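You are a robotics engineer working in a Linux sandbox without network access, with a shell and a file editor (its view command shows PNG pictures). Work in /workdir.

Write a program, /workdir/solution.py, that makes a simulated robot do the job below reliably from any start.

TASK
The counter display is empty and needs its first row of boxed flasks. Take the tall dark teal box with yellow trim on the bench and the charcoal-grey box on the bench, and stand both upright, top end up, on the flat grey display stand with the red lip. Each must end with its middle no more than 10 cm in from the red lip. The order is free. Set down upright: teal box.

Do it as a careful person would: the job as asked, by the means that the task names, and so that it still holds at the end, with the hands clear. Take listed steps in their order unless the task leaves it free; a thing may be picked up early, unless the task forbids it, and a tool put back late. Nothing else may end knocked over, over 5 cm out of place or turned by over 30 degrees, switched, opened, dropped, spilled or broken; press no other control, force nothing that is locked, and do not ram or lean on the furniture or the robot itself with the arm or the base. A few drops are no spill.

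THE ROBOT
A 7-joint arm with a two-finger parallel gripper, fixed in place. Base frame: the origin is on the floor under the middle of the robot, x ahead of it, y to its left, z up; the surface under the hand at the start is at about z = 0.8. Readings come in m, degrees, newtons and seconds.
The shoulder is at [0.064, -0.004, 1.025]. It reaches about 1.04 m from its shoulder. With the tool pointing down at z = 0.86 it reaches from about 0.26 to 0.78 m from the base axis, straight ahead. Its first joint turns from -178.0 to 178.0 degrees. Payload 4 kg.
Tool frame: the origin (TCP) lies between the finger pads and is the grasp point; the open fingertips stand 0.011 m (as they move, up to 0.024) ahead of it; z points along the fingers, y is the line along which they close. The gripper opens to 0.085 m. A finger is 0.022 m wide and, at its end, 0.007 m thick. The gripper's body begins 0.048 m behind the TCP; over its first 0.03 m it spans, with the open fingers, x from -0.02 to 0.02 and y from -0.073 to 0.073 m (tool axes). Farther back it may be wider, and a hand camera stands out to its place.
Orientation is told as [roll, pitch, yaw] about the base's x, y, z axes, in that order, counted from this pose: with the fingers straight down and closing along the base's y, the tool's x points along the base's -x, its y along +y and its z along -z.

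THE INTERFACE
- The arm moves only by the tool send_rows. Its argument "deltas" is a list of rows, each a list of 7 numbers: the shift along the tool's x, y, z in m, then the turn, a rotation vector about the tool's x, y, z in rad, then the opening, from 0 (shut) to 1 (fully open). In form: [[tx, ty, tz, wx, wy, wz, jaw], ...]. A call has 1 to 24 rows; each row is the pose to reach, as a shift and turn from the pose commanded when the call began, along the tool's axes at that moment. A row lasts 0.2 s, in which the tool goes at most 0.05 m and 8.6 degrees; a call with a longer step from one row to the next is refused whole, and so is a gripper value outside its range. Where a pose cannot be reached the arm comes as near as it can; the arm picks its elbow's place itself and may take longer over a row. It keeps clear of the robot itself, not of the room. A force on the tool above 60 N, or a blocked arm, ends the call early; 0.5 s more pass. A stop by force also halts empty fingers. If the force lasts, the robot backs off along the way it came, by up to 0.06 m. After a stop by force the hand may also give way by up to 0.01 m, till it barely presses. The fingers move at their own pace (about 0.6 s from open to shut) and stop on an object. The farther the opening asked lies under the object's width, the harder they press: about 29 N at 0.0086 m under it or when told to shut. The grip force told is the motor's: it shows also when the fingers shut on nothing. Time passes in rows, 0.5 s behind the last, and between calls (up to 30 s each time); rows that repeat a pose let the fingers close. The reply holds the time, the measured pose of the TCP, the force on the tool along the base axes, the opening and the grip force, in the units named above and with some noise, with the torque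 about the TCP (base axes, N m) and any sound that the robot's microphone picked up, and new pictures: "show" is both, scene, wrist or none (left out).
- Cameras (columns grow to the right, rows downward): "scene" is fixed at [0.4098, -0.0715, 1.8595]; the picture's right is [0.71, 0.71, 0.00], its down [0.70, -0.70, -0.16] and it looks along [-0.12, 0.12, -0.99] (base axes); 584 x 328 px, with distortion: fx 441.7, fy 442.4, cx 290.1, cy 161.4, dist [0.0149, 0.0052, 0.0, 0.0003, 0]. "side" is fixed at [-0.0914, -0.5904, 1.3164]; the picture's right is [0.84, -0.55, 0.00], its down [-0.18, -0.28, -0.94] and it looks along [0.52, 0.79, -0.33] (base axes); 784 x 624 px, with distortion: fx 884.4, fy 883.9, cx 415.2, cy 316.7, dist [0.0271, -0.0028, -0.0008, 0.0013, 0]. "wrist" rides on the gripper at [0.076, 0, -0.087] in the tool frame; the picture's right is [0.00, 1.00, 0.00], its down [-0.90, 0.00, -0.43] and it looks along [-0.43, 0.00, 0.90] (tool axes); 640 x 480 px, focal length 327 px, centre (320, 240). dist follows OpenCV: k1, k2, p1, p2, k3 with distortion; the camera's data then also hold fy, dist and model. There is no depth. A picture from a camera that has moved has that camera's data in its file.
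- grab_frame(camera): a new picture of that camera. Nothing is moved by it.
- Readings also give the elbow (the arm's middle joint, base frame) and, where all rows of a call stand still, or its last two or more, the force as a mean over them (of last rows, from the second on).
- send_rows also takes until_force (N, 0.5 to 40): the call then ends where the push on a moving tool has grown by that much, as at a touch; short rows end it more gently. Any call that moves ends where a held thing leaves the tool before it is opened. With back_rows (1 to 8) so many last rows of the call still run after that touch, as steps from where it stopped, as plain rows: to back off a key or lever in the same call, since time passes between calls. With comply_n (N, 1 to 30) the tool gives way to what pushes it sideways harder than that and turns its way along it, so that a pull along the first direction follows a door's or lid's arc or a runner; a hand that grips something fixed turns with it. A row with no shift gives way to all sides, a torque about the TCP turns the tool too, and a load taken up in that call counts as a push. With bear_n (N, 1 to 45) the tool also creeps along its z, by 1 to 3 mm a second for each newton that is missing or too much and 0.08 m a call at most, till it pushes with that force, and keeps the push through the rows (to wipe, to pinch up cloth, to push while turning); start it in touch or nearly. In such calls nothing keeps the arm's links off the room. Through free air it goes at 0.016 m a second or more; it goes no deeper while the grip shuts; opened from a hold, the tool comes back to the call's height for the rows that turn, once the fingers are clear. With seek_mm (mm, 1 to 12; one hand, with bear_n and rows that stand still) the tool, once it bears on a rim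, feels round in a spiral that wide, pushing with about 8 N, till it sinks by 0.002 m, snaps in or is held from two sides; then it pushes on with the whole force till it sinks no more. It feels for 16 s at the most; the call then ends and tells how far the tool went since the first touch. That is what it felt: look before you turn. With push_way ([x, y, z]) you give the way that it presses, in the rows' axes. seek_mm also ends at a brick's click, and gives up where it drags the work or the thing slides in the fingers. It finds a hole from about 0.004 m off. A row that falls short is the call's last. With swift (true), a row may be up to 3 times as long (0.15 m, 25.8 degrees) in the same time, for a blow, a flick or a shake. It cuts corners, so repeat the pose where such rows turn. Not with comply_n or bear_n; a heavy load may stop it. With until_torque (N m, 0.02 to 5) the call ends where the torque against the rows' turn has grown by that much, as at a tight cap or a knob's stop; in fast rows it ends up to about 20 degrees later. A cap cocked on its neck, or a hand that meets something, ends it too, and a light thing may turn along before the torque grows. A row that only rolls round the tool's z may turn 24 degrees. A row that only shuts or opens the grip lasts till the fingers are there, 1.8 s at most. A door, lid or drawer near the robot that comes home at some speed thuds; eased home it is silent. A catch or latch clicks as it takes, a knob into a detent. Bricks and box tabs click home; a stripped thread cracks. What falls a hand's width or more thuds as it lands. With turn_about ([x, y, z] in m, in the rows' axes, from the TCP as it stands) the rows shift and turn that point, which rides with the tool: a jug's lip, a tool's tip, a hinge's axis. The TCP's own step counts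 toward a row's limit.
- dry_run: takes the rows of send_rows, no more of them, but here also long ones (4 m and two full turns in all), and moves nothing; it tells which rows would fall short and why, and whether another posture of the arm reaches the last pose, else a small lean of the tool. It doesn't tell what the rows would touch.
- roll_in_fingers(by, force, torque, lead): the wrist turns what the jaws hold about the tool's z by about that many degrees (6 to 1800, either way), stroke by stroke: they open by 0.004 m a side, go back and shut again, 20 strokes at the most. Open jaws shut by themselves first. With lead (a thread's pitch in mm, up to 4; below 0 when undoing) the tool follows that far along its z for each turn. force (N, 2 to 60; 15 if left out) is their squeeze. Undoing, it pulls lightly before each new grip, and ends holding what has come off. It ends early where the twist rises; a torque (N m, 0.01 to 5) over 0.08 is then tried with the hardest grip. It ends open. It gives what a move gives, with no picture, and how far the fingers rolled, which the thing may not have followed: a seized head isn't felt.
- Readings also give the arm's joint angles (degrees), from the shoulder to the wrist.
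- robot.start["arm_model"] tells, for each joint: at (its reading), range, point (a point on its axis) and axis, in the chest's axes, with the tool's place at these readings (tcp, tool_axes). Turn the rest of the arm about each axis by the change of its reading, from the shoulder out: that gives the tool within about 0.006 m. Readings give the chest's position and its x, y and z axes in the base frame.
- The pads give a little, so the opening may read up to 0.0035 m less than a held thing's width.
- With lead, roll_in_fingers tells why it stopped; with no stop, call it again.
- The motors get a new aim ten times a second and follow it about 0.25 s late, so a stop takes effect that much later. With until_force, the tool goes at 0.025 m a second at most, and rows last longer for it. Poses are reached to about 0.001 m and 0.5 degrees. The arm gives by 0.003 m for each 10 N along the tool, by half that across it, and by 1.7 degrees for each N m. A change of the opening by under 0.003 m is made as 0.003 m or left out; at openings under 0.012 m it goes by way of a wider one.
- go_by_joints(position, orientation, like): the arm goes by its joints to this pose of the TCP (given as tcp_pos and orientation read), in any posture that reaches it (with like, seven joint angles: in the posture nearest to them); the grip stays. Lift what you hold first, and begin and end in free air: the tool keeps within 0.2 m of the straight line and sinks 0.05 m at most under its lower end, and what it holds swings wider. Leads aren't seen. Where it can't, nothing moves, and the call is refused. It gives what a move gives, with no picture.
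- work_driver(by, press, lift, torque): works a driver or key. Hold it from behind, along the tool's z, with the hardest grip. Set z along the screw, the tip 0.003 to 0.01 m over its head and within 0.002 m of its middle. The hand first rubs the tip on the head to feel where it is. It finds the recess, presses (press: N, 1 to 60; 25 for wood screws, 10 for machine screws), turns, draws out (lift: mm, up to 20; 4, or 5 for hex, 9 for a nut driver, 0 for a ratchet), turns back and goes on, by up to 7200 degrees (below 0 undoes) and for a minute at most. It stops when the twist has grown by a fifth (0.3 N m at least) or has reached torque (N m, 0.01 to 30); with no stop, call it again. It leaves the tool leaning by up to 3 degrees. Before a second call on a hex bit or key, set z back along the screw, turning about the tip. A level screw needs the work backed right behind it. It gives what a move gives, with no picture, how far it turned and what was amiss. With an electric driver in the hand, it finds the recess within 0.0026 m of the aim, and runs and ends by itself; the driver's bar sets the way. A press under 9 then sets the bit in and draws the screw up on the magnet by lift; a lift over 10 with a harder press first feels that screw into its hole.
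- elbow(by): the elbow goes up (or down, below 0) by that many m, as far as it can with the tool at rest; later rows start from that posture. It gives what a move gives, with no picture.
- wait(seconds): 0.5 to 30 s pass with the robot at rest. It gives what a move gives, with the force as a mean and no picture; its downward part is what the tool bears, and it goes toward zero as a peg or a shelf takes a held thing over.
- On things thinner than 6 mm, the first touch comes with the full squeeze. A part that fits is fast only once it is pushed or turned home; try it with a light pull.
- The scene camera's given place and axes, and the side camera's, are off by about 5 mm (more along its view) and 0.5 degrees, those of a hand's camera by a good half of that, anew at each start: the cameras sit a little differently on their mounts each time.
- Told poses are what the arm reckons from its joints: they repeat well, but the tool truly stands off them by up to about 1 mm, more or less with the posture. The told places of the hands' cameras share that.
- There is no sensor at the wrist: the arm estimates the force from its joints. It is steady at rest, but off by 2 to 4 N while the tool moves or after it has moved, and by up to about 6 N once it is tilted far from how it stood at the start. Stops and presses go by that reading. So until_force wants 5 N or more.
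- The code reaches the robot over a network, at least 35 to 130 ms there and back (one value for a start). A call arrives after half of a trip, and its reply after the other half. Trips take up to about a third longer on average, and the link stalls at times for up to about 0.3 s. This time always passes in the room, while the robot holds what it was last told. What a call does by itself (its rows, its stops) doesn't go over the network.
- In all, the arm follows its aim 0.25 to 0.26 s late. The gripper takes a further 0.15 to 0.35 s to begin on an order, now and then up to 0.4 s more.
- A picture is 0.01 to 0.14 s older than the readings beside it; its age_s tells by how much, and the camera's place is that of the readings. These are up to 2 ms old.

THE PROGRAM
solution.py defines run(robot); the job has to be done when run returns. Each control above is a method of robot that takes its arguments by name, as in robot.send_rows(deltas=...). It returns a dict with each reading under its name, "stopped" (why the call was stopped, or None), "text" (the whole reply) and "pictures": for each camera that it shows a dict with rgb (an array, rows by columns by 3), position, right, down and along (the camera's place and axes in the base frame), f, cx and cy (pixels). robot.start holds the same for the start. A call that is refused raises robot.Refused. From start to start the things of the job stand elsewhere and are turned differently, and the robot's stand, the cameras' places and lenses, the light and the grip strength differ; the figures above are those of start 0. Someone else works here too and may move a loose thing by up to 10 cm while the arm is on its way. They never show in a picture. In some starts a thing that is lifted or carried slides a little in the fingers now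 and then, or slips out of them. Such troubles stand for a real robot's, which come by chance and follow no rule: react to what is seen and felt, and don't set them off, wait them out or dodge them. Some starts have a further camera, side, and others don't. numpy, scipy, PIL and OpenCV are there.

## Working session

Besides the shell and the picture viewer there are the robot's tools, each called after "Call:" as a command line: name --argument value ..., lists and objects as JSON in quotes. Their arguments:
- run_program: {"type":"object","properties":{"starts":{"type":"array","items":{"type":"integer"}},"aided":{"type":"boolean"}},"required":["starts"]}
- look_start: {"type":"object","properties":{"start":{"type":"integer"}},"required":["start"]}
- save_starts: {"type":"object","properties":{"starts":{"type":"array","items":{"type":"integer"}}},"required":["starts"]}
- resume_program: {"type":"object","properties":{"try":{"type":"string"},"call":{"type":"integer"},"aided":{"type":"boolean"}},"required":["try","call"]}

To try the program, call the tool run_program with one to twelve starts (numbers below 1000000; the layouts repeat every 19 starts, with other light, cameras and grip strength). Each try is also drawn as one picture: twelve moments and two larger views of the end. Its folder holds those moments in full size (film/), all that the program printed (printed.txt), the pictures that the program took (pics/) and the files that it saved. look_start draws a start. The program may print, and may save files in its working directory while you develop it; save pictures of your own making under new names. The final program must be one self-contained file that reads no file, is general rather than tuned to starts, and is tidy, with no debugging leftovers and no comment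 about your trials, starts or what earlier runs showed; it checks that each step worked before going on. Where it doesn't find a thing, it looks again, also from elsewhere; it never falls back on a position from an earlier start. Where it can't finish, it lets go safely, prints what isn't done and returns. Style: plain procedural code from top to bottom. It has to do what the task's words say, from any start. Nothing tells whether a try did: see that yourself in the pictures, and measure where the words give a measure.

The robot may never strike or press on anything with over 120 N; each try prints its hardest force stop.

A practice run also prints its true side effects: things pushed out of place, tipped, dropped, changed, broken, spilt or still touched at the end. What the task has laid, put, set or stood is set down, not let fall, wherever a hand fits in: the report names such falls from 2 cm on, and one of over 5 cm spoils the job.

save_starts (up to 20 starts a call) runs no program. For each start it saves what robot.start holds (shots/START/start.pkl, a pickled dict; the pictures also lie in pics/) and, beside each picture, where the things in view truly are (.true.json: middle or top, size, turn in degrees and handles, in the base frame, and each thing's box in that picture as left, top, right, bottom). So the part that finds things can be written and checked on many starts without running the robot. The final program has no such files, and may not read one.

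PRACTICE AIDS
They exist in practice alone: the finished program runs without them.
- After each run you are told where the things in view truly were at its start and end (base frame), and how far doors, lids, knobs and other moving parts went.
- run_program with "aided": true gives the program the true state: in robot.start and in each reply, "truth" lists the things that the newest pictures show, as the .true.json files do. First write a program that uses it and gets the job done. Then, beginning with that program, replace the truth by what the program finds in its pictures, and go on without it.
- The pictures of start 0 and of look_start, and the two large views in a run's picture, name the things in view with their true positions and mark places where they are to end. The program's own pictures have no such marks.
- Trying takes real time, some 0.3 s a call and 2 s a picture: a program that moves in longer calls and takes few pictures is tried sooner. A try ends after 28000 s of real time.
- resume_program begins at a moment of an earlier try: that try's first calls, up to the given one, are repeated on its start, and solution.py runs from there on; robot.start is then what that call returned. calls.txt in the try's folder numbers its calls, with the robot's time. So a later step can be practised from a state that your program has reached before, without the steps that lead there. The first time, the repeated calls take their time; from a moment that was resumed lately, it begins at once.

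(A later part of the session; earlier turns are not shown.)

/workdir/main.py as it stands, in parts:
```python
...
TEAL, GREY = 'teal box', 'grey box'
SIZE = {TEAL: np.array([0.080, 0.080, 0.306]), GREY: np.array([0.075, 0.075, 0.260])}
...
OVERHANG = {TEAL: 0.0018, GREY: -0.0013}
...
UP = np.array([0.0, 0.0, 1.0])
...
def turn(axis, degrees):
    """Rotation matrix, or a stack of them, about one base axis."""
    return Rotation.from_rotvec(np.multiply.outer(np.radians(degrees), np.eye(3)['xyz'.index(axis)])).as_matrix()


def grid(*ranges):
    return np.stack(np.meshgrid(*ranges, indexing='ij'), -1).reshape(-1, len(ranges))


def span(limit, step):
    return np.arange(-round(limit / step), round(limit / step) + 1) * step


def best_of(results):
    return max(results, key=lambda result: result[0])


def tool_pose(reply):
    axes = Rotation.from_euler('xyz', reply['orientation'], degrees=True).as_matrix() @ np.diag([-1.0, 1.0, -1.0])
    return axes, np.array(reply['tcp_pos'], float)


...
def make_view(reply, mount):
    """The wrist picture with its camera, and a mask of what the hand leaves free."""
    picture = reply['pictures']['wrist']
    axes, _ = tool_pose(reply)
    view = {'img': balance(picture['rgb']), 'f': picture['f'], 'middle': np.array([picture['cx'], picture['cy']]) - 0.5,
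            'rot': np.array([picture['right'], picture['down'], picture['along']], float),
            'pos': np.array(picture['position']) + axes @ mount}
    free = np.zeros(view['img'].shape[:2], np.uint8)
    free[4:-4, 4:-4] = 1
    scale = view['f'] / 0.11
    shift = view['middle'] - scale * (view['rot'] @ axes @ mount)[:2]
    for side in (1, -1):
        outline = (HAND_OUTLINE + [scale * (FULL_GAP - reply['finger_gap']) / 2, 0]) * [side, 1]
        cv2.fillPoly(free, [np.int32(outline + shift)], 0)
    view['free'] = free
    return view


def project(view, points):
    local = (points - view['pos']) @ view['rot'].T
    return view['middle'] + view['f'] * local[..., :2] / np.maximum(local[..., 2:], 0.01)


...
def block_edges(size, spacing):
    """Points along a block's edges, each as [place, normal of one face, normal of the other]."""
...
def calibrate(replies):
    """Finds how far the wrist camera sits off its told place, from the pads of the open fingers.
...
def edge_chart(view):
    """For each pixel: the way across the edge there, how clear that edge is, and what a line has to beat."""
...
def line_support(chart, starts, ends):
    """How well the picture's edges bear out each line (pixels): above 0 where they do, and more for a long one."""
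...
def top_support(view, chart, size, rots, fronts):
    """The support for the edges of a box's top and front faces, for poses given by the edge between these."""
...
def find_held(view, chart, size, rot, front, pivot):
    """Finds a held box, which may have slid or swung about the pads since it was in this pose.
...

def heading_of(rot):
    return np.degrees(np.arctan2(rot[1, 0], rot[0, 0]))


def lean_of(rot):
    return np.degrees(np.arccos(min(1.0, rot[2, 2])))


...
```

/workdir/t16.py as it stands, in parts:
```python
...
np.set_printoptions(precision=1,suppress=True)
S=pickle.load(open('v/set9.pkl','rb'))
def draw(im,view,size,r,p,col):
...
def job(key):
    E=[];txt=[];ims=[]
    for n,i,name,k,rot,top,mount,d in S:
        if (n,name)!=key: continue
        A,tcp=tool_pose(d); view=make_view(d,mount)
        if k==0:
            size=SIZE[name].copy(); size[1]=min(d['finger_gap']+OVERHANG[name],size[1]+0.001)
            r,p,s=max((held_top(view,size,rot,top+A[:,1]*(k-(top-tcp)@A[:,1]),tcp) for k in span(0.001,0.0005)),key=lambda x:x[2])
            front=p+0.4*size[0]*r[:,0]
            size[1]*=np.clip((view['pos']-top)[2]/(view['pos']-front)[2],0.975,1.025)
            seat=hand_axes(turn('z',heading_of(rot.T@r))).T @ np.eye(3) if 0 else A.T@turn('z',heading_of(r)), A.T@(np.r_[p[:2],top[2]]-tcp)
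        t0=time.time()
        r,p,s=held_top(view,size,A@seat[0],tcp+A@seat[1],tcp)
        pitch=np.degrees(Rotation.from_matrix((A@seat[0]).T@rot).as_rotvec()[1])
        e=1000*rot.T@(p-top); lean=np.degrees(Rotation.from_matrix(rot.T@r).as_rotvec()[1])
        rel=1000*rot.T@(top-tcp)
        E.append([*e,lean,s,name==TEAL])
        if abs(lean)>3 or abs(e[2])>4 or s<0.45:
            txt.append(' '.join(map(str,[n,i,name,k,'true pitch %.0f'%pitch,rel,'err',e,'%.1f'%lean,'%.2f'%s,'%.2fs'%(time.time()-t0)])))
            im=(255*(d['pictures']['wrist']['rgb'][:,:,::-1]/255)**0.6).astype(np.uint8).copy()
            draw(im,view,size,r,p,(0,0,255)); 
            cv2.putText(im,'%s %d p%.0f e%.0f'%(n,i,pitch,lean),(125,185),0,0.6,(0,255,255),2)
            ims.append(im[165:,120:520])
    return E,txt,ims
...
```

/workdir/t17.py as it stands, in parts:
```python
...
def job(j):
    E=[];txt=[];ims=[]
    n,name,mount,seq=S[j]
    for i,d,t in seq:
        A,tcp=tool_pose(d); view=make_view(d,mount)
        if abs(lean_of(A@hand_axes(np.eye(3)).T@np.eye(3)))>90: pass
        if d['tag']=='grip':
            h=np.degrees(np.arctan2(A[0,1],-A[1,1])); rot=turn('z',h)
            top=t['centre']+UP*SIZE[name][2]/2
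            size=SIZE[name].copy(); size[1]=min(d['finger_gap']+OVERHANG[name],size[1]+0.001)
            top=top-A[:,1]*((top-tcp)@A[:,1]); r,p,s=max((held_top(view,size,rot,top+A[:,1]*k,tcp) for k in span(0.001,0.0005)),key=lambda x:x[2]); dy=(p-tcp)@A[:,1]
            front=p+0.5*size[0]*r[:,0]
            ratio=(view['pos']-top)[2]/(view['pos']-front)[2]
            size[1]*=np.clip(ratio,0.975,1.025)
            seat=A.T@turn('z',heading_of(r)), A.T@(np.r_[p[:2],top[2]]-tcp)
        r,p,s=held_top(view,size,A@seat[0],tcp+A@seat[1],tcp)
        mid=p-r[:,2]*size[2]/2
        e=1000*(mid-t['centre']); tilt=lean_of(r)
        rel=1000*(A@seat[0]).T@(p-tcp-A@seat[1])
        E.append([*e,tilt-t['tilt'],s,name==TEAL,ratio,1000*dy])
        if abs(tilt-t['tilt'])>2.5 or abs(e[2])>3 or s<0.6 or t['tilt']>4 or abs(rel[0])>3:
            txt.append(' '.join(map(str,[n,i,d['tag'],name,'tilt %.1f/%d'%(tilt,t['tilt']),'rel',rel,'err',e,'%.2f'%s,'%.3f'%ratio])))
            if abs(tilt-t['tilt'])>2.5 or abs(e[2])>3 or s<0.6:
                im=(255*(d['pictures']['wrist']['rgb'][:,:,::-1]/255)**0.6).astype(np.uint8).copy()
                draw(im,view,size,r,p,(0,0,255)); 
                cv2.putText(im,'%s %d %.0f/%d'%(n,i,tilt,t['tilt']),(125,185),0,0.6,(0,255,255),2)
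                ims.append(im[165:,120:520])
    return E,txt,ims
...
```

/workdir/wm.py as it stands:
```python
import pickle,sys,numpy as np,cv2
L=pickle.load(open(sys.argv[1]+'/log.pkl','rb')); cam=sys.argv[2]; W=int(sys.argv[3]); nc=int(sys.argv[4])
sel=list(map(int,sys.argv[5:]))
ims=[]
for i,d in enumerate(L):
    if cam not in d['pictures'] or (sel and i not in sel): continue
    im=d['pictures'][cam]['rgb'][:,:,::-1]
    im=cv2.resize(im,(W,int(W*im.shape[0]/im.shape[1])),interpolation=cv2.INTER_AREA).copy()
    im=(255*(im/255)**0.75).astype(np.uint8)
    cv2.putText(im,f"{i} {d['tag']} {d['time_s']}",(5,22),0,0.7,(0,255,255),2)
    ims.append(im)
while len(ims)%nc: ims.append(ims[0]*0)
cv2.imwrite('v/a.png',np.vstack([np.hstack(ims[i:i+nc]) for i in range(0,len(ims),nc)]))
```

```bash
cd /workdir && sed -n 275,405p main.py
```

```text
    """The height of what a box would stand on at these places: the stand's deck or the bench."""
    local = to_stand(places)
    inside = (local[..., 0] > 0) & (local[..., 0] < STAND_DEPTH) & (np.abs(local[..., 1]) < STAND_WIDTH / 2)
    return BENCH_Z + DECK_HEIGHT * inside


def face_colours(views, size, rot, place):
    """The colours at points spread over a block's faces, where these are seen."""
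    points = grid(*[span(0.36, 0.09)] * 2, [0.5])
    points = np.vstack([np.roll(points * side, axis, 1) for axis in range(3) for side in (1, -1)])
    normals = np.trunc(2 * points) @ rot.T
    points = place + (points * size) @ rot.T
    colours = []
    for view in views:
        rays, pixels = view['pos'] - points, project(view, points)
        seen = ((rays * normals).sum(1) > 0.15 * np.linalg.norm(rays, axis=1)) & (pick(view['free'], pixels) > 0)
        colours.append(pick(view['img'], pixels[seen]))
    return np.vstack(colours)


def likeness(views, name, rot, place):
    """How well the colours on the faces of a box in this pose suit the named box (up to 1)."""
    colours = face_colours(views, SIZE[name], rot, place)
    if len(colours) < 20:
        return 0.0
    hue = (colours - colours[:, :1]) / (colours.sum(1, keepdims=True) + 0.1)
    teal = ((hue[:, 1] > 0.025) & (hue[:, 2] < 2.5 * hue[:, 1]) & (hue[:, 2] > 0) & (colours.mean(1) < 0.7)).mean()
    grey = ((np.abs(hue).max(1) < 0.05) & (hue[:, 1] < 0.025) & (colours.mean(1) < 0.7)).mean()
    return min(1.0, teal / 0.4) if name == TEAL else min(1.0, grey / 0.55) * max(0.0, 1 - teal / 0.4)


def footing(views, foot):
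    """The share of the ground round a place that some view shows as light bench or deck."""
    ring = foot + turn('z', np.arange(0, 360, 15)) @ [0.07, 0, 0]
    pixels = [project(view, ring) for view in views]
    return np.max([pick(view['free'], at) * (pick(view['img'], at).mean(1) > 0.75)
                   for view, at in zip(views, pixels)], 0).mean()


def judge_box(views, name, rot, place):
    """Fits the named box, upright, from this pose on. Gives a score (up to 1), its axes and its middle."""
    size, edges = SIZE[name], block_edges(SIZE[name], 0.004)
    rot, place, share = fit(views, edges, rot, place, [0.01, 0.01, 0.002, 0, 0, 6], (8, 6, 4, 3, 2))
    score = share * likeness(views, name, rot, place) * min(1, footing(views, place - UP * size[2] / 2) / 0.6)
    return score * min(1, contrast(views, edges, rot[None], place[None], 0.004)[0] / 0.7), rot, place


def find_box(views, name):
    """Looks for the named box standing upright anywhere in reach. Gives a score (up to 1), its axes and its middle."""
    size = SIZE[name]
    places = grid(np.arange(0.2, 0.95, 0.008), span(0.6, 0.008), [0.0])
    places[:, 2] = floor_height(places) + size[2] / 2
    core = places[:, None] + grid([-0.3, 0.3], [-0.3, 0.3], [-0.2, 0.15, 0.5]) * size
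    seen, dark = np.zeros(len(places)), np.zeros(len(places))
    for view in views:
        pixels = project(view, core)
        free = pick(view['free'], pixels)
        seen += free.sum(1)
        dark += (free * (pick(view['img'], pixels).mean(2) < 0.75)).sum(1)
    places = places[(seen >= 12) & (dark >= 0.5 * seen)]
    rots = turn('z', np.arange(-45, 45, 7.5))
    places, rots = np.repeat(places, len(rots), 0), np.tile(rots, (len(places), 1, 1))
    rough = contrast(views, block_edges(size, 0.025), rots, places, 0.006)
    results = [(0.0, np.eye(3), np.zeros(3))]
    while len(results) < 25 and rough.max(initial=0) > 0.2:
        best = rough.argmax()
        rough[np.linalg.norm(places - places[best], axis=1) < 0.02] = 0
        results.append(judge_box(views, name, rots[best], places[best]))
    _, rot, place = best_of(results)
    for change in grid([-0.005, 0.005], [-0.005, 0.005], [0], np.arange(-40, 50, 10)):
        results.append(judge_box(views, name, rot @ turn('z', change[3]), place + change[:3]))
    return best_of(results)


def refine_box(view, name, rot, place):
    """Finds an upright box exactly, in a close view from above, near where it was seen before."""
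    edges = block_edges(SIZE[name], 0.003)
    changes = grid(span(0.018, 0.002), span(0.018, 0.002), [0], span(9, 3))
    rots, places = rot @ turn('z', changes[:, 3]), place + changes[:, :3]
    best = (contrast([view], edges[::2], rots, places, 0.002) - 2 * np.linalg.norm(changes[:, :2], axis=1)).argmax()
    return fit([view], edges, rots[best], places[best], [0.005, 0.005, 0.003, 0, 0, 3], (6, 4, 3, 2, 2))


def edge_chart(view):
    """For each pixel: the way across the edge there, how clear that edge is, and what a line has to beat."""
    slopes = np.stack(np.gradient(cv2.GaussianBlur(np.log(view['img'] + 0.05), (0, 0), 0.8), axis=(1, 0)), -1)
    slopes = np.take_along_axis(slopes, (slopes ** 2).sum(3).argmax(2)[..., None, None], 2)[:, :, 0]
    steep = np.linalg.norm(slopes, axis=2) + 1e-6
    chart = np.dstack([slopes / steep[..., None], (np.tanh(steep / 0.02) + np.tanh(steep / 0.15)) / 1.5, 0.3 + 0 * steep])
    chart[round(view['middle'][1]) + 215:] = chart[:2] = 0
    return chart


def line_support(chart, starts, ends):
    """How well the picture's edges bear out each line (pixels): above 0 where they do, and more for a long one."""
    lengths = np.linalg.norm(ends - starts, axis=-1) + 1e-6
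    ways = np.float32((ends - starts) / lengths[..., None])[..., None, :]
    found = pick(chart, starts[..., None, :] + (ends - starts)[..., None, :] * np.linspace(0.03, 0.97, 20)[:, None])
    across = (found[..., 0] * ways[..., 1] - found[..., 1] * ways[..., 0]) ** 2
    return lengths * (found[..., 2] * across ** 6 - found[..., 3]).mean(-1)


def top_support(view, chart, size, rots, fronts):
    """The support for the edges of a box's top and front faces, for poses given by the edge between these."""
    corners = np.array([[0, -0.5, 0], [0, 0.5, 0], [-1, -0.5, 0], [-1, 0.5, 0], [0, -0.5, -1], [0, 0.5, -1]]) * size
    pixels = project(view, fronts[:, None] + corners @ rots.transpose(0, 2, 1))
    support = line_support(chart, pixels[:, [0, 0, 1, 2, 0, 1]], pixels[:, [1, 2, 3, 3, 4, 5]])
    facing = np.clip(((view['pos'] - fronts) * rots[:, :, 0]).sum(1) / 0.012 - 0.4, 0, 1)
    return support[:, :4] @ [1, 1, 1, 0.5] + 0.7 * facing * support[:, 4:].sum(1)


def find_held(view, chart, size, rot, front, pivot):
    """Finds a held box, which may have slid or swung about the pads since it was in this pose.

    Gives the support for its pose, its axes, and the middle of its top's front edge.
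    """
    old_rot, old_front = rot, front
    rays = turn('y', span(28, 0.15)) @ (rot.T @ (old_front - view['pos']))
    ends = [project(view, view['pos'] + (rays + [0, side * size[1], 0]) @ rot.T) for side in (-0.3, 0.3)]
    support = line_support(chart, *ends)
    peaks = np.flatnonzero(support == cv2.dilate(support, np.ones(9)).ravel())
    rays = rays[peaks[np.argsort(-support[peaks])[:6]]]
    changes = grid(np.arange(len(rays)), np.geomspace(0.84, 1.65, 88), span(30, 1.25))
    rays = rays[changes[:, 0].astype(int)] * changes[:, 1:2] ** [1, 0, 1]
    rots, fronts = rot @ turn('y', changes[:, 2]), view['pos'] + rays @ rot.T
    steps = grid(*[(0, -1, 1)] * 5) * [0.0002, 0.0003, 0.0005, 0.7, 0.4]
    for _ in range(7):
        ahead, _, down = (np.einsum('hij,hi->hj', rots, pivot - fronts) - (pivot - old_front) @ old_rot).T
        swing = np.abs(rots[:, :, 0] @ old_rot[:, 2])
        odds = 40 * np.tanh(np.abs(ahead) / 0.004) + 25 * np.tanh(swing / 0.07) + 30 * swing - 12000 * down.clip(max=0)
        support = top_support(view, chart, size, rots, fronts) - odds
```

```bash
cd /workdir && grep -n -A22 '^41 ' runs/013_start3/out.txt | cut -c1-260; python wm.py runs/013_start3 wrist 640 2 42 43 44 45
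```

```text
138:41 carry 138.9 [0.5231,0.0142,1.05] F [-0.3,-0.6,-2.7] 0.0733 16.3  [([0.661,0.193,0.975],0),([0.519,0.014,0.942],0)]
139-  check_hold: True slid 0.0 swung 0.0 foot [-0.0663 -0.0902  0.0117]
140-  find_stand: 0.73 0.0 [0.586 0.106 0.8  ]
141-42 carry 140.9 [0.5221,0.0136,1.0681] F [-0.6,-0.7,-4.2] 0.0733 16.8  [([0.661,0.193,0.975],0),([0.519,0.014,0.96],0)]
142-  check_hold: True slid 0.0 swung 0.0 foot [-0.0673 -0.0907  0.0298]
143-43 carry 143.0 [0.6599,0.0141,1.0685] F [-4.1,0.3,-1.7] 0.0739 19.0  [([0.661,0.193,0.975],0),([0.603,0.015,0.962],26)]
144-  find_held: 0.61 lean 6.9
145-  check_hold: True slid 19.5 swung 6.2 foot [ 0.0379 -0.0904  0.0168]
146-44 set_down 144.6 [0.6514,0.0137,1.0824] F [-1.2,0.8,-2.5] 0.0733 16.3  [([0.661,0.193,0.975],0),([0.604,0.014,0.97],21)]
147-  check_hold: True slid 19.5 swung 6.2 foot [ 0.0616 -0.0907  0.0282]
148-45 set_down 146.1 [0.6527,0.0141,1.0784] F [-1.3,1.4,-1.9] 0.0733 16.8 ['stopped in row 4: the force on the tool changed by as much as was aske'] [([0.661,0.193,0.975],0),([0.605,0.015,0.966],21)]
149-  find_held: 0.67 lean 2.4
150-  check_hold: True slid 23.5 swung 8.7 foot [ 0.0507 -0.0903  0.022 ]
151-- rise 147.7 [0.6529,0.0142,1.0785] F [-1.2,1.5,0.1] 0.0851 0.1  
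152-- rise 150.0 [0.6525,0.0148,1.2203] F [-0.4,0.0,-0.6] 0.0851 0.0  
153-  shelve: grey box
154-46 survey 152.6 [0.3617,-0.1189,1.3314] F [-0.6,1.1,-0.8] 0.0851 0.2  [([0.661,0.193,0.975],0),([0.726,0.014,0.859],90)]
155-47 survey 154.8 [0.5519,0.0809,1.3296] F [-1.4,0.5,-0.2] 0.0851 0.0  [([0.661,0.193,0.975],0),([0.726,0.014,0.859],90)]
156-48 survey 157.0 [0.3618,0.2408,1.3296] F [-1.1,-0.2,-0.1] 0.0851 0.2  [([0.661,0.193,0.975],0),([0.726,0.014,0.859],90)]
157-  calibrate: 0.85 [-0.0017  0.0022 -0.0037]
158-  find_stand: 0.62 0.0 [0.588 0.104 0.8  ]
159-  find_box: teal box 0.51 0.2 lean 0 [0.6628 0.196  0.9737]
160-  find_box: grey box 0.13 1.5 lean 0 [0.6394 0.0208 0.9481]
```

View /workdir/v/a.png

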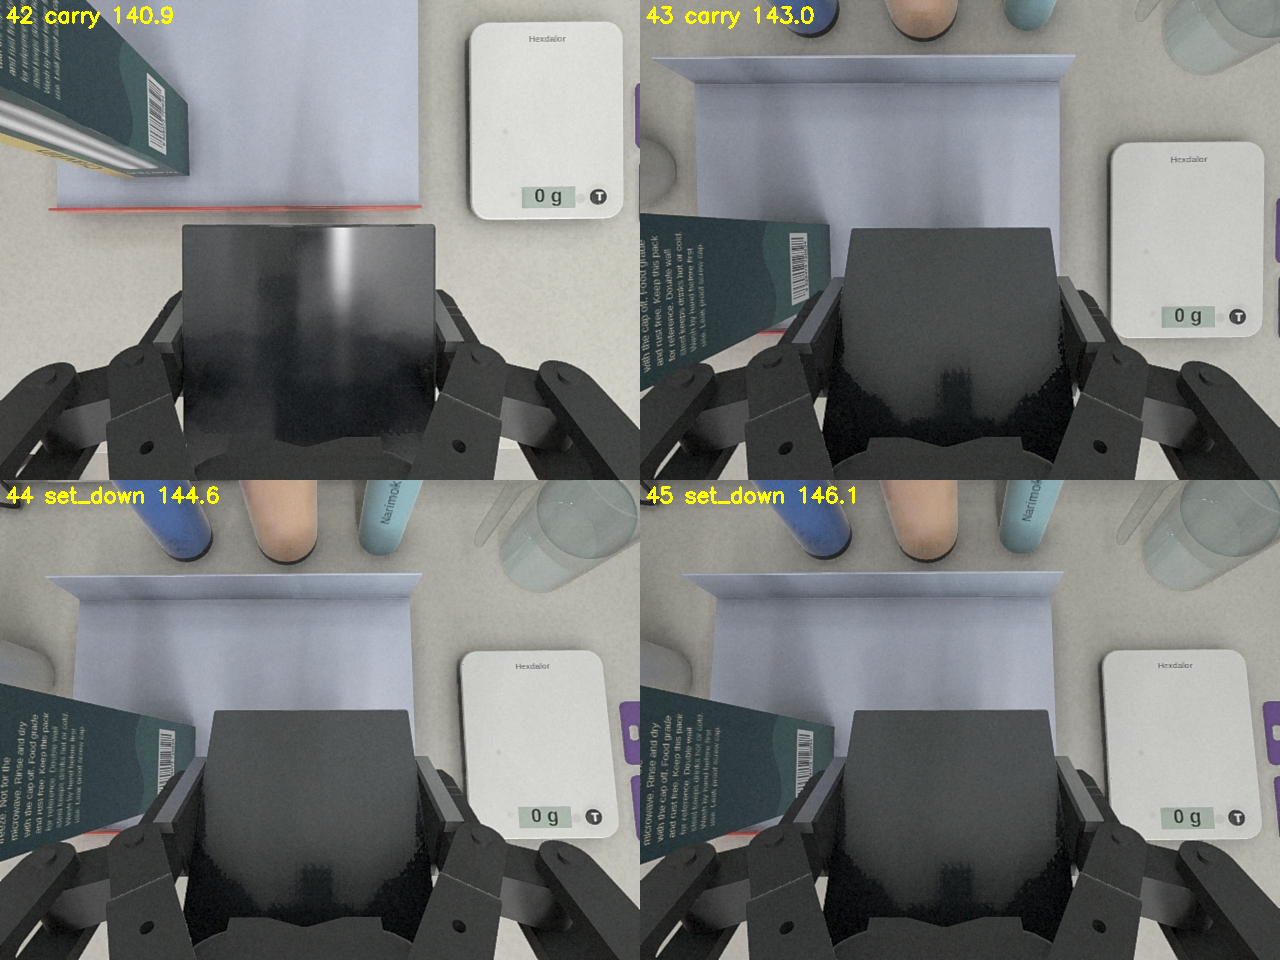

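```bash
cd /workdir && cat > mk10.py <<'EOF'
import pickle,glob
from main import *
out=[]
for f in sorted(glob.glob('runs/013_*/log.pkl')):
    L=pickle.load(open(f,'rb'))
    mount=calibrate([d for d in L if d['tag']=='survey'][:3])[1]
    seq=None
    for i,d in enumerate(L):
        TT={t['name']:t for t in d['truth']}
        if d['tag']=='grip':
            name,tn=(TEAL,'flask box') if d['finger_gap']>0.0765 else (GREY,'sipper box')
            seq=[]; 
            if tn in TT: out.append((f[5:-8],name,mount,seq))
        if d['tag'] in('grip','lift','carry','rise','cross','lost','set_down','check_hold') and d['grip_force']>3 and seq is not None and tn in TT:
            e={kk:d[kk] for kk in ('orientation','tcp_pos','finger_gap','tag')}; e['pictures']={'wrist':d['pictures']['wrist']}
            seq.append((i,e,TT[tn]))
pickle.dump(out,open('v/set10.pkl','wb'))
EOF
OMP_NUM_THREADS=1 python mk10.py
cat > t22.py <<'EOF'
import pickle,glob,time,sys
from main import *
from multiprocessing import Pool
np.set_printoptions(precision=1,suppress=True)
S=sum([pickle.load(open('v/set%s.pkl'%k,'rb')) for k in sys.argv[1].split(',')],[])
def draw(im,view,size,r,front,col):
    p=front-r[:,0]*size[0]/2
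    e=block_edges(size,0.002); e=e[(e[:,0,2]>size[2]/2-1e-6)|(e[:,0,0]>size[0]/2-1e-6)]
    for q in project(view,(e[:,0]-UP*size[2]/2)@r.T+p): cv2.circle(im,(int(q[0]+.5),int(q[1]+.5)),1,col,-1)
def first(view,d,name,rot,place):
    A,tcp=tool_pose(d)
    size=SIZE[name].copy(); size[1]=min(d['finger_gap']+OVERHANG[name],size[1]+0.001)
    chart,front=edge_chart(view),place+rot@(size*[0.5,0,0.5])
    front-=A[:,1]*((front-tcp)@A[:,1])
    s,r,seen=best_of(find_held(view,chart,size,rot,front+side*A[:,1],tcp) for side in span(0.001,0.0005))
    scale=np.clip((front-view['pos'])[2]/(seen-view['pos'])[2],0.975,1.025); size[1]*=scale
    return size,(A.T@turn('z',heading_of(r)),A.T@(view['pos']+scale*(seen-view['pos'])-tcp))
def job(j):
    E=[];txt=[];ims=[]
    n,name,mount,seq=S[j]
    for i,d,t in seq:
        A,tcp=tool_pose(d); view=make_view(d,mount)
        if d['tag']=='grip':
            size,seat=first(view,d,name,turn('z',np.degrees(np.arctan2(A[0,1],-A[1,1]))),np.array(t['centre']))
            mid0=A.T@(t['centre']-tcp)
        m=1000*seat[0].T@(A.T@(t['centre']-tcp)-mid0)
        if len(sys.argv)>2 and np.abs(m).max()<3: continue
        t0=time.time()
        s,r,front=find_held(view,edge_chart(view),size,A@seat[0],tcp+A@seat[1],tcp)
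        mid=front-r@(size*[.5,0,.5])
        e=1000*(mid-t['centre']); tilt=lean_of(r)
        E.append([*e,tilt-t['tilt'],s,name==TEAL,time.time()-t0])
        if abs(tilt-t['tilt'])>3 or abs(e[2])>3.5 or s<300 or np.abs(e[:2]).max()>10:
            txt.append(' '.join(map(str,[n,i,d['tag'],name,'tilt %.1f/%d'%(tilt,t['tilt']),'moved',m,'err',e,'%.0f'%s])))
            im=(255*(d['pictures']['wrist']['rgb'][:,:,::-1]/255)**0.6).astype(np.uint8).copy()
            draw(im,view,size,r,front,(0,0,255)); 
            cv2.putText(im,'%s %d %.0f/%d'%(n,i,tilt,t['tilt']),(125,185),0,0.6,(0,255,255),2)
            ims.append(im[165:,120:520])
    return E,txt,ims
if __name__=='__main__':
    R=Pool(2).map(job,range(len(S)))
    E=np.array(sum([r[0] for r in R],[])); print('\n'.join(sum([r[1] for r in R],[])))
    ims=sum([r[2] for r in R],[])[:16]
    if ims:
        while len(ims)%4: ims.append(ims[0]*0)
        cv2.imwrite('v/a.png',np.vstack([np.hstack(ims[i:i+4]) for i in range(0,len(ims),4)]))
    np.set_printoptions(precision=2)
    print(len(E),'bad>3',(abs(E[:,3])>3).sum(),'bad>6',(abs(E[:,3])>6).sum(),'z>4',(abs(E[:,2])>4).sum())
    for k in (0,1): print(np.median(E[E[:,5]==k],0),np.std(E[E[:,5]==k],0))
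EOF
time OMP_NUM_THREADS=1 python t22.py 10 moved
```

```text
013_start3 10 carry teal box tilt 18.7/22 moved [-50.8   0.3   1.3] err [ 6.8  0.1 -2.1] 453
013_start3 45 set_down grey box tilt 0.2/21 moved [-55.9   1.2   1.9] err [ 42.7  -1.2 -14.4] 309
50 bad>3 2 bad>6 1 z>4 1
[  1.45  -0.06  -0.03  -0.45 479.29   0.     0.23] [ 8.21  0.75  2.93  4.22 55.95  0.    0.02]
[  1.49   0.17  -0.79   0.15 489.     1.     0.24] [ 3.44  0.5   0.96  1.48 26.59  0.    0.02]
real	0m24.120s
user	0m42.633s
sys	0m3.676s
```

View /workdir/v/a.png

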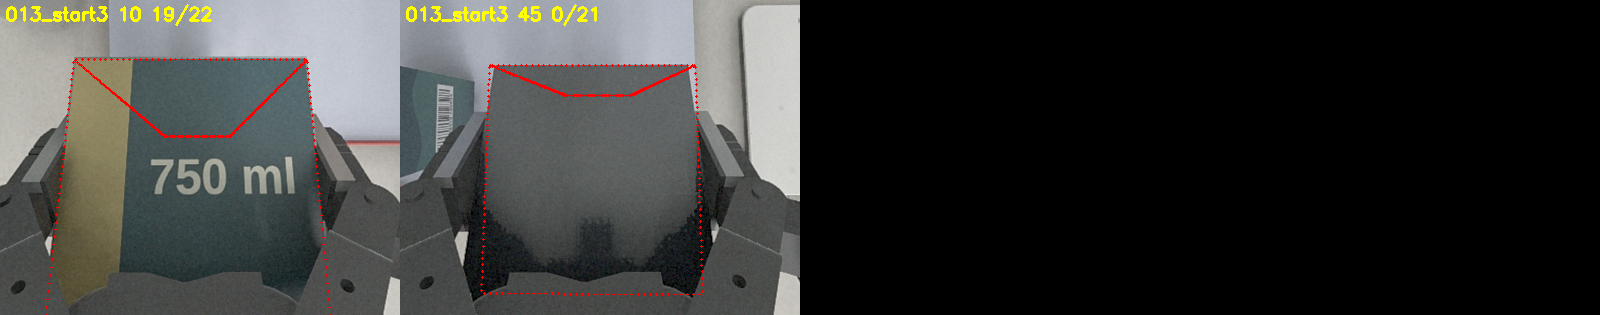

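```bash
cd /workdir && cat > t23.py <<'EOF'
import sys; sys.argv=['x','10']
from t22 import *
n,name,mount,seq=[s for s in S if s[0]=='013_start3' and any(q[0]==45 for q in s[3])][0]
ims=[]
for i,d,t in seq:
    A,tcp=tool_pose(d); view=make_view(d,mount)
    if d['tag']=='grip':
        size,seat=first(view,d,name,turn('z',np.degrees(np.arctan2(A[0,1],-A[1,1]))),np.array(t['centre'])); print(size)
    if i<43: continue
    chart=edge_chart(view); rot,front=A@seat[0],tcp+A@seat[1]
    print(i,find_held(view,chart,size,rot,front,tcp)[0])
    for sw in (0,5,10,15,20,23,26,29):
        r=rot@turn('y',sw); 
        g=grid(span(0.02,0.0005),span(0.002,0.0005),span(0.03,0.001))
        fr=tcp+r@rot.T@(front-tcp)+g@r.T
        s=top_support(view,chart,size,np.broadcast_to(r,(len(g),3,3)),fr)
        print(sw,'%.0f'%s.max(),1000*g[s.argmax()])
    ims.append(np.hstack([(255*(d['pictures']['wrist']['rgb'][:,:,::-1]/255)**0.5).astype(np.uint8)[200:,140:500], cv2.cvtColor(np.uint8(chart[200:,140:500,2]*190),cv2.COLOR_GRAY2BGR)]))
cv2.imwrite('v/b.png',cv2.resize(np.vstack(ims[:2]),None,fx=2,fy=2))
EOF
OMP_NUM_THREADS=1 python t23.py
```

```text
[0.1 0.1 0.3]
43 367.0081041872606
0 279 [ -0.5   0.5 -14. ]
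5 298 [ -0.5   0.5 -17. ]
10 335 [ -1.   0. -14.]
15 333 [-2.5  0.5 -9. ]
20 355 [ -2.    0.5 -11. ]
23 433 [ -2.    0.5 -11. ]
26 367 [ -1.    0.5 -12. ]
29 334 [ -1.    0.5 -11. ]
44 389.6751828592392
0 311 [ -1.    0.5 -20. ]
5 315 [ -1.5   2.  -15. ]
10 322 [ -0.5   0.  -19. ]
15 323 [ -1.5   1.5 -14. ]
20 318 [ -2.5   0.  -12. ]
23 369 [ -1.   0. -14.]
26 392 [ -0.5   0.  -14. ]
29 385 [  0.   0. -14.]
45 309.02935849035487
0 305 [ -1.    0.5 -20. ]
5 318 [ -1.    0.5 -21. ]
10 340 [ -1.   0. -19.]
15 344 [  0.    0.5 -19. ]
20 339 [ -0.5   0.5 -16. ]
23 405 [ -1.    0.5 -14. ]
26 429 [ -0.5   0.5 -15. ]
29 367 [  0.    0.5 -15. ]
```

```bash
cd /workdir && cp main.py v/main_v2.py && python - <<'EOF'
s=open('main.py').read()
a=s.index("    old_rot, old_front = rot, front\n    rays = turn('y', span(28")
b=s.index("def heading_of")
new='''    rays = turn('y', span(28, 0.15)) @ (rot.T @ (front - view['pos']))
    ends = [project(view, view['pos'] + (rays + [0, side * size[1], 0]) @ rot.T) for side in (-0.3, 0.3)]
    support = line_support(chart, *ends)
    peaks = np.flatnonzero(support == cv2.dilate(support, np.ones(9)).ravel())
    rays = rays[peaks[np.argsort(-support[peaks])[:6]]]
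    changes = grid(np.linspace(-32.5, 33.75, 54), np.arange(len(rays)), np.geomspace(0.84, 1.65, 88))
    rays = rays[changes[:, 1].astype(int)] * changes[:, 2:] ** [1, 0, 1]
    rots, fronts = rot @ turn('y', changes[:, 0]), view['pos'] + rays @ rot.T
    steps = grid(*[(0, -1, 1)] * 5) * [0.0002, 0.0003, 0.0005, 0.7, 0.4]
    for tracks in (18, 18, 18, 6, 6, 2, 1):
        ahead, _, down = (np.einsum('hij,hi->hj', rots, pivot - fronts) - (pivot - front) @ rot).T
        swing = np.abs(rots[:, :, 0] @ rot[:, 2])
        odds = 40 * np.tanh(np.abs(ahead) / 0.004) + 25 * np.tanh(swing / 0.07) + 30 * swing - 12000 * down.clip(max=0)
        support = top_support(view, chart, size, rots, fronts) - odds
        best = support.reshape(tracks, -1).argmax(1) + np.arange(tracks) * (len(support) // tracks)
        fronts = (fronts[best, None] + steps[:, :3] @ rots[best].transpose(0, 2, 1)).reshape(-1, 3)
        rots = (rots[best, None] @ turn('y', steps[:, 3]) @ turn('z', steps[:, 4])).reshape(-1, 3, 3)
    return support.max(), rots[0], fronts[0]


'''
open('main.py','w').write(s[:a]+new+s[b:])
EOF
time OMP_NUM_THREADS=1 python t22.py 10 moved
```

```text
013_start2 22 carry teal box tilt 2.5/6 moved [-19.8  -1.  -12.9] err [ 8.5 -0.1 -1.5] 489
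013_start3 10 carry teal box tilt 18.7/22 moved [-50.8   0.3   1.3] err [ 6.8  0.1 -2.1] 453
50 bad>3 2 bad>6 0 z>4 0
[  1.62  -0.1    0.25  -0.2  481.83   0.     0.37] [ 2.49  0.69  1.36  1.34 48.13  0.    0.04]
[  1.27   0.08  -0.85   0.07 486.38   1.     0.37] [ 3.17  0.57  0.63  1.37 28.27  0.    0.04]
real	0m37.490s
user	1m7.454s
sys	0m5.052s
```

```bash
cd /workdir && cat > t24.py <<'EOF'
import sys; sys.argv=['x','10']
from t22 import *
S=pickle.load(open('v/set9.pkl','rb'))
def job(key):
    E=[];txt=[];ims=[]
    for n,i,name,k,rot,top,mount,d in S:
        if (n,name)!=key: continue
        A,tcp=tool_pose(d); view=make_view(d,mount)
        if k==0: size,seat=first(view,d,name,rot,top-UP*SIZE[name][2]/2)
        s,r,f=find_held(view,edge_chart(view),size,A@seat[0],tcp+A@seat[1],tcp)
        p=f-r[:,0]*size[0]/2
        pitch=np.degrees(Rotation.from_matrix((A@seat[0]).T@rot).as_rotvec()[1])
        e=1000*rot.T@(p-top); lean=np.degrees(Rotation.from_matrix(rot.T@r).as_rotvec()[1])
        E.append([*e,lean,s,name==TEAL])
        if abs(lean)>3 or abs(e[2])>4 or s<250:
            txt.append(' '.join(map(str,[n,i,name,k,'true pitch %.0f'%pitch,'err',e,'%.1f'%lean,'%.0f'%s])))
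            im=(255*(d['pictures']['wrist']['rgb'][:,:,::-1]/255)**0.6).astype(np.uint8).copy()
            draw(im,view,size,r,f,(0,0,255)); 
            cv2.putText(im,'%s %d p%.0f e%.0f'%(n,i,pitch,lean),(125,185),0,0.6,(0,255,255),2)
            ims.append(im[165:,120:520])
    return E,txt,ims
R=Pool(2).map(job,sorted({(s[0],s[2]) for s in S}))
E=np.array(sum([r[0] for r in R],[])); print('\n'.join(sum([r[1] for r in R],[])))
ims=sum([r[2] for r in R],[])[:16]
if ims:
    while len(ims)%4: ims.append(ims[0]*0)
    cv2.imwrite('v/a.png',np.vstack([np.hstack(ims[i:i+4]) for i in range(0,len(ims),4)]))
np.set_printoptions(precision=2)
print(len(E),'bad>3',(abs(E[:,3])>3).sum(),'bad>6',(abs(E[:,3])>6).sum(),'z>4',(abs(E[:,2])>4).sum())
for k in (0,1): print(np.median(E[E[:,5]==k],0),np.std(E[E[:,5]==k],0))
EOF
time OMP_NUM_THREADS=1 python t24.py; time OMP_NUM_THREADS=1 python t22.py 8,10
```

```text
start16 6 teal box 0 true pitch 0 err [-0.9  0.5 -2.8] -3.0 472
start16 15 teal box 9 true pitch -4 err [-1.8  0.2 -1.8] 3.2 544
start17 24 grey box 3 true pitch 11 err [ 0.8  0.9 -1.5] -3.1 472
208 bad>3 3 bad>6 0 z>4 0
[ -0.21   0.14  -0.24  -0.15 492.39   0.  ] [ 0.62  0.5   0.66  0.88 69.82  0.  ]
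[ -0.62  -0.02  -1.05  -0.25 510.04   1.  ] [ 1.15  0.39  0.78  1.1  62.63  0.  ]
004_start17 8 rise teal box tilt 4.3/1 moved [ 2.7  0.6 -1.2] err [ 6.9  0.2 -2.1] 512
013_start2 22 carry teal box tilt 2.5/6 moved [-19.8  -1.  -12.9] err [ 8.5 -0.1 -1.5] 489
013_start3 10 carry teal box tilt 18.7/22 moved [-50.8   0.3   1.3] err [ 6.8  0.1 -2.1] 453
013_start3 25 grip teal box tilt 3.0/0 moved [0. 0. 0.] err [ 7.4  0.4 -2.1] 481
860 bad>3 4 bad>6 0 z>4 0
[  0.32  -0.08  -0.36   0.55 522.41   0.     0.38] [ 1.92  0.83  0.74  0.71 45.88  0.    0.05]
[ -0.39   0.02  -0.38   0.22 560.23   1.     0.39] [ 2.44  0.63  0.69  0.8  44.44  0.    0.05]
real	0m50.697s
user	1m32.508s
sys	0m6.488s

real	5m0.416s
user	9m5.552s
sys	0m39.938s
```

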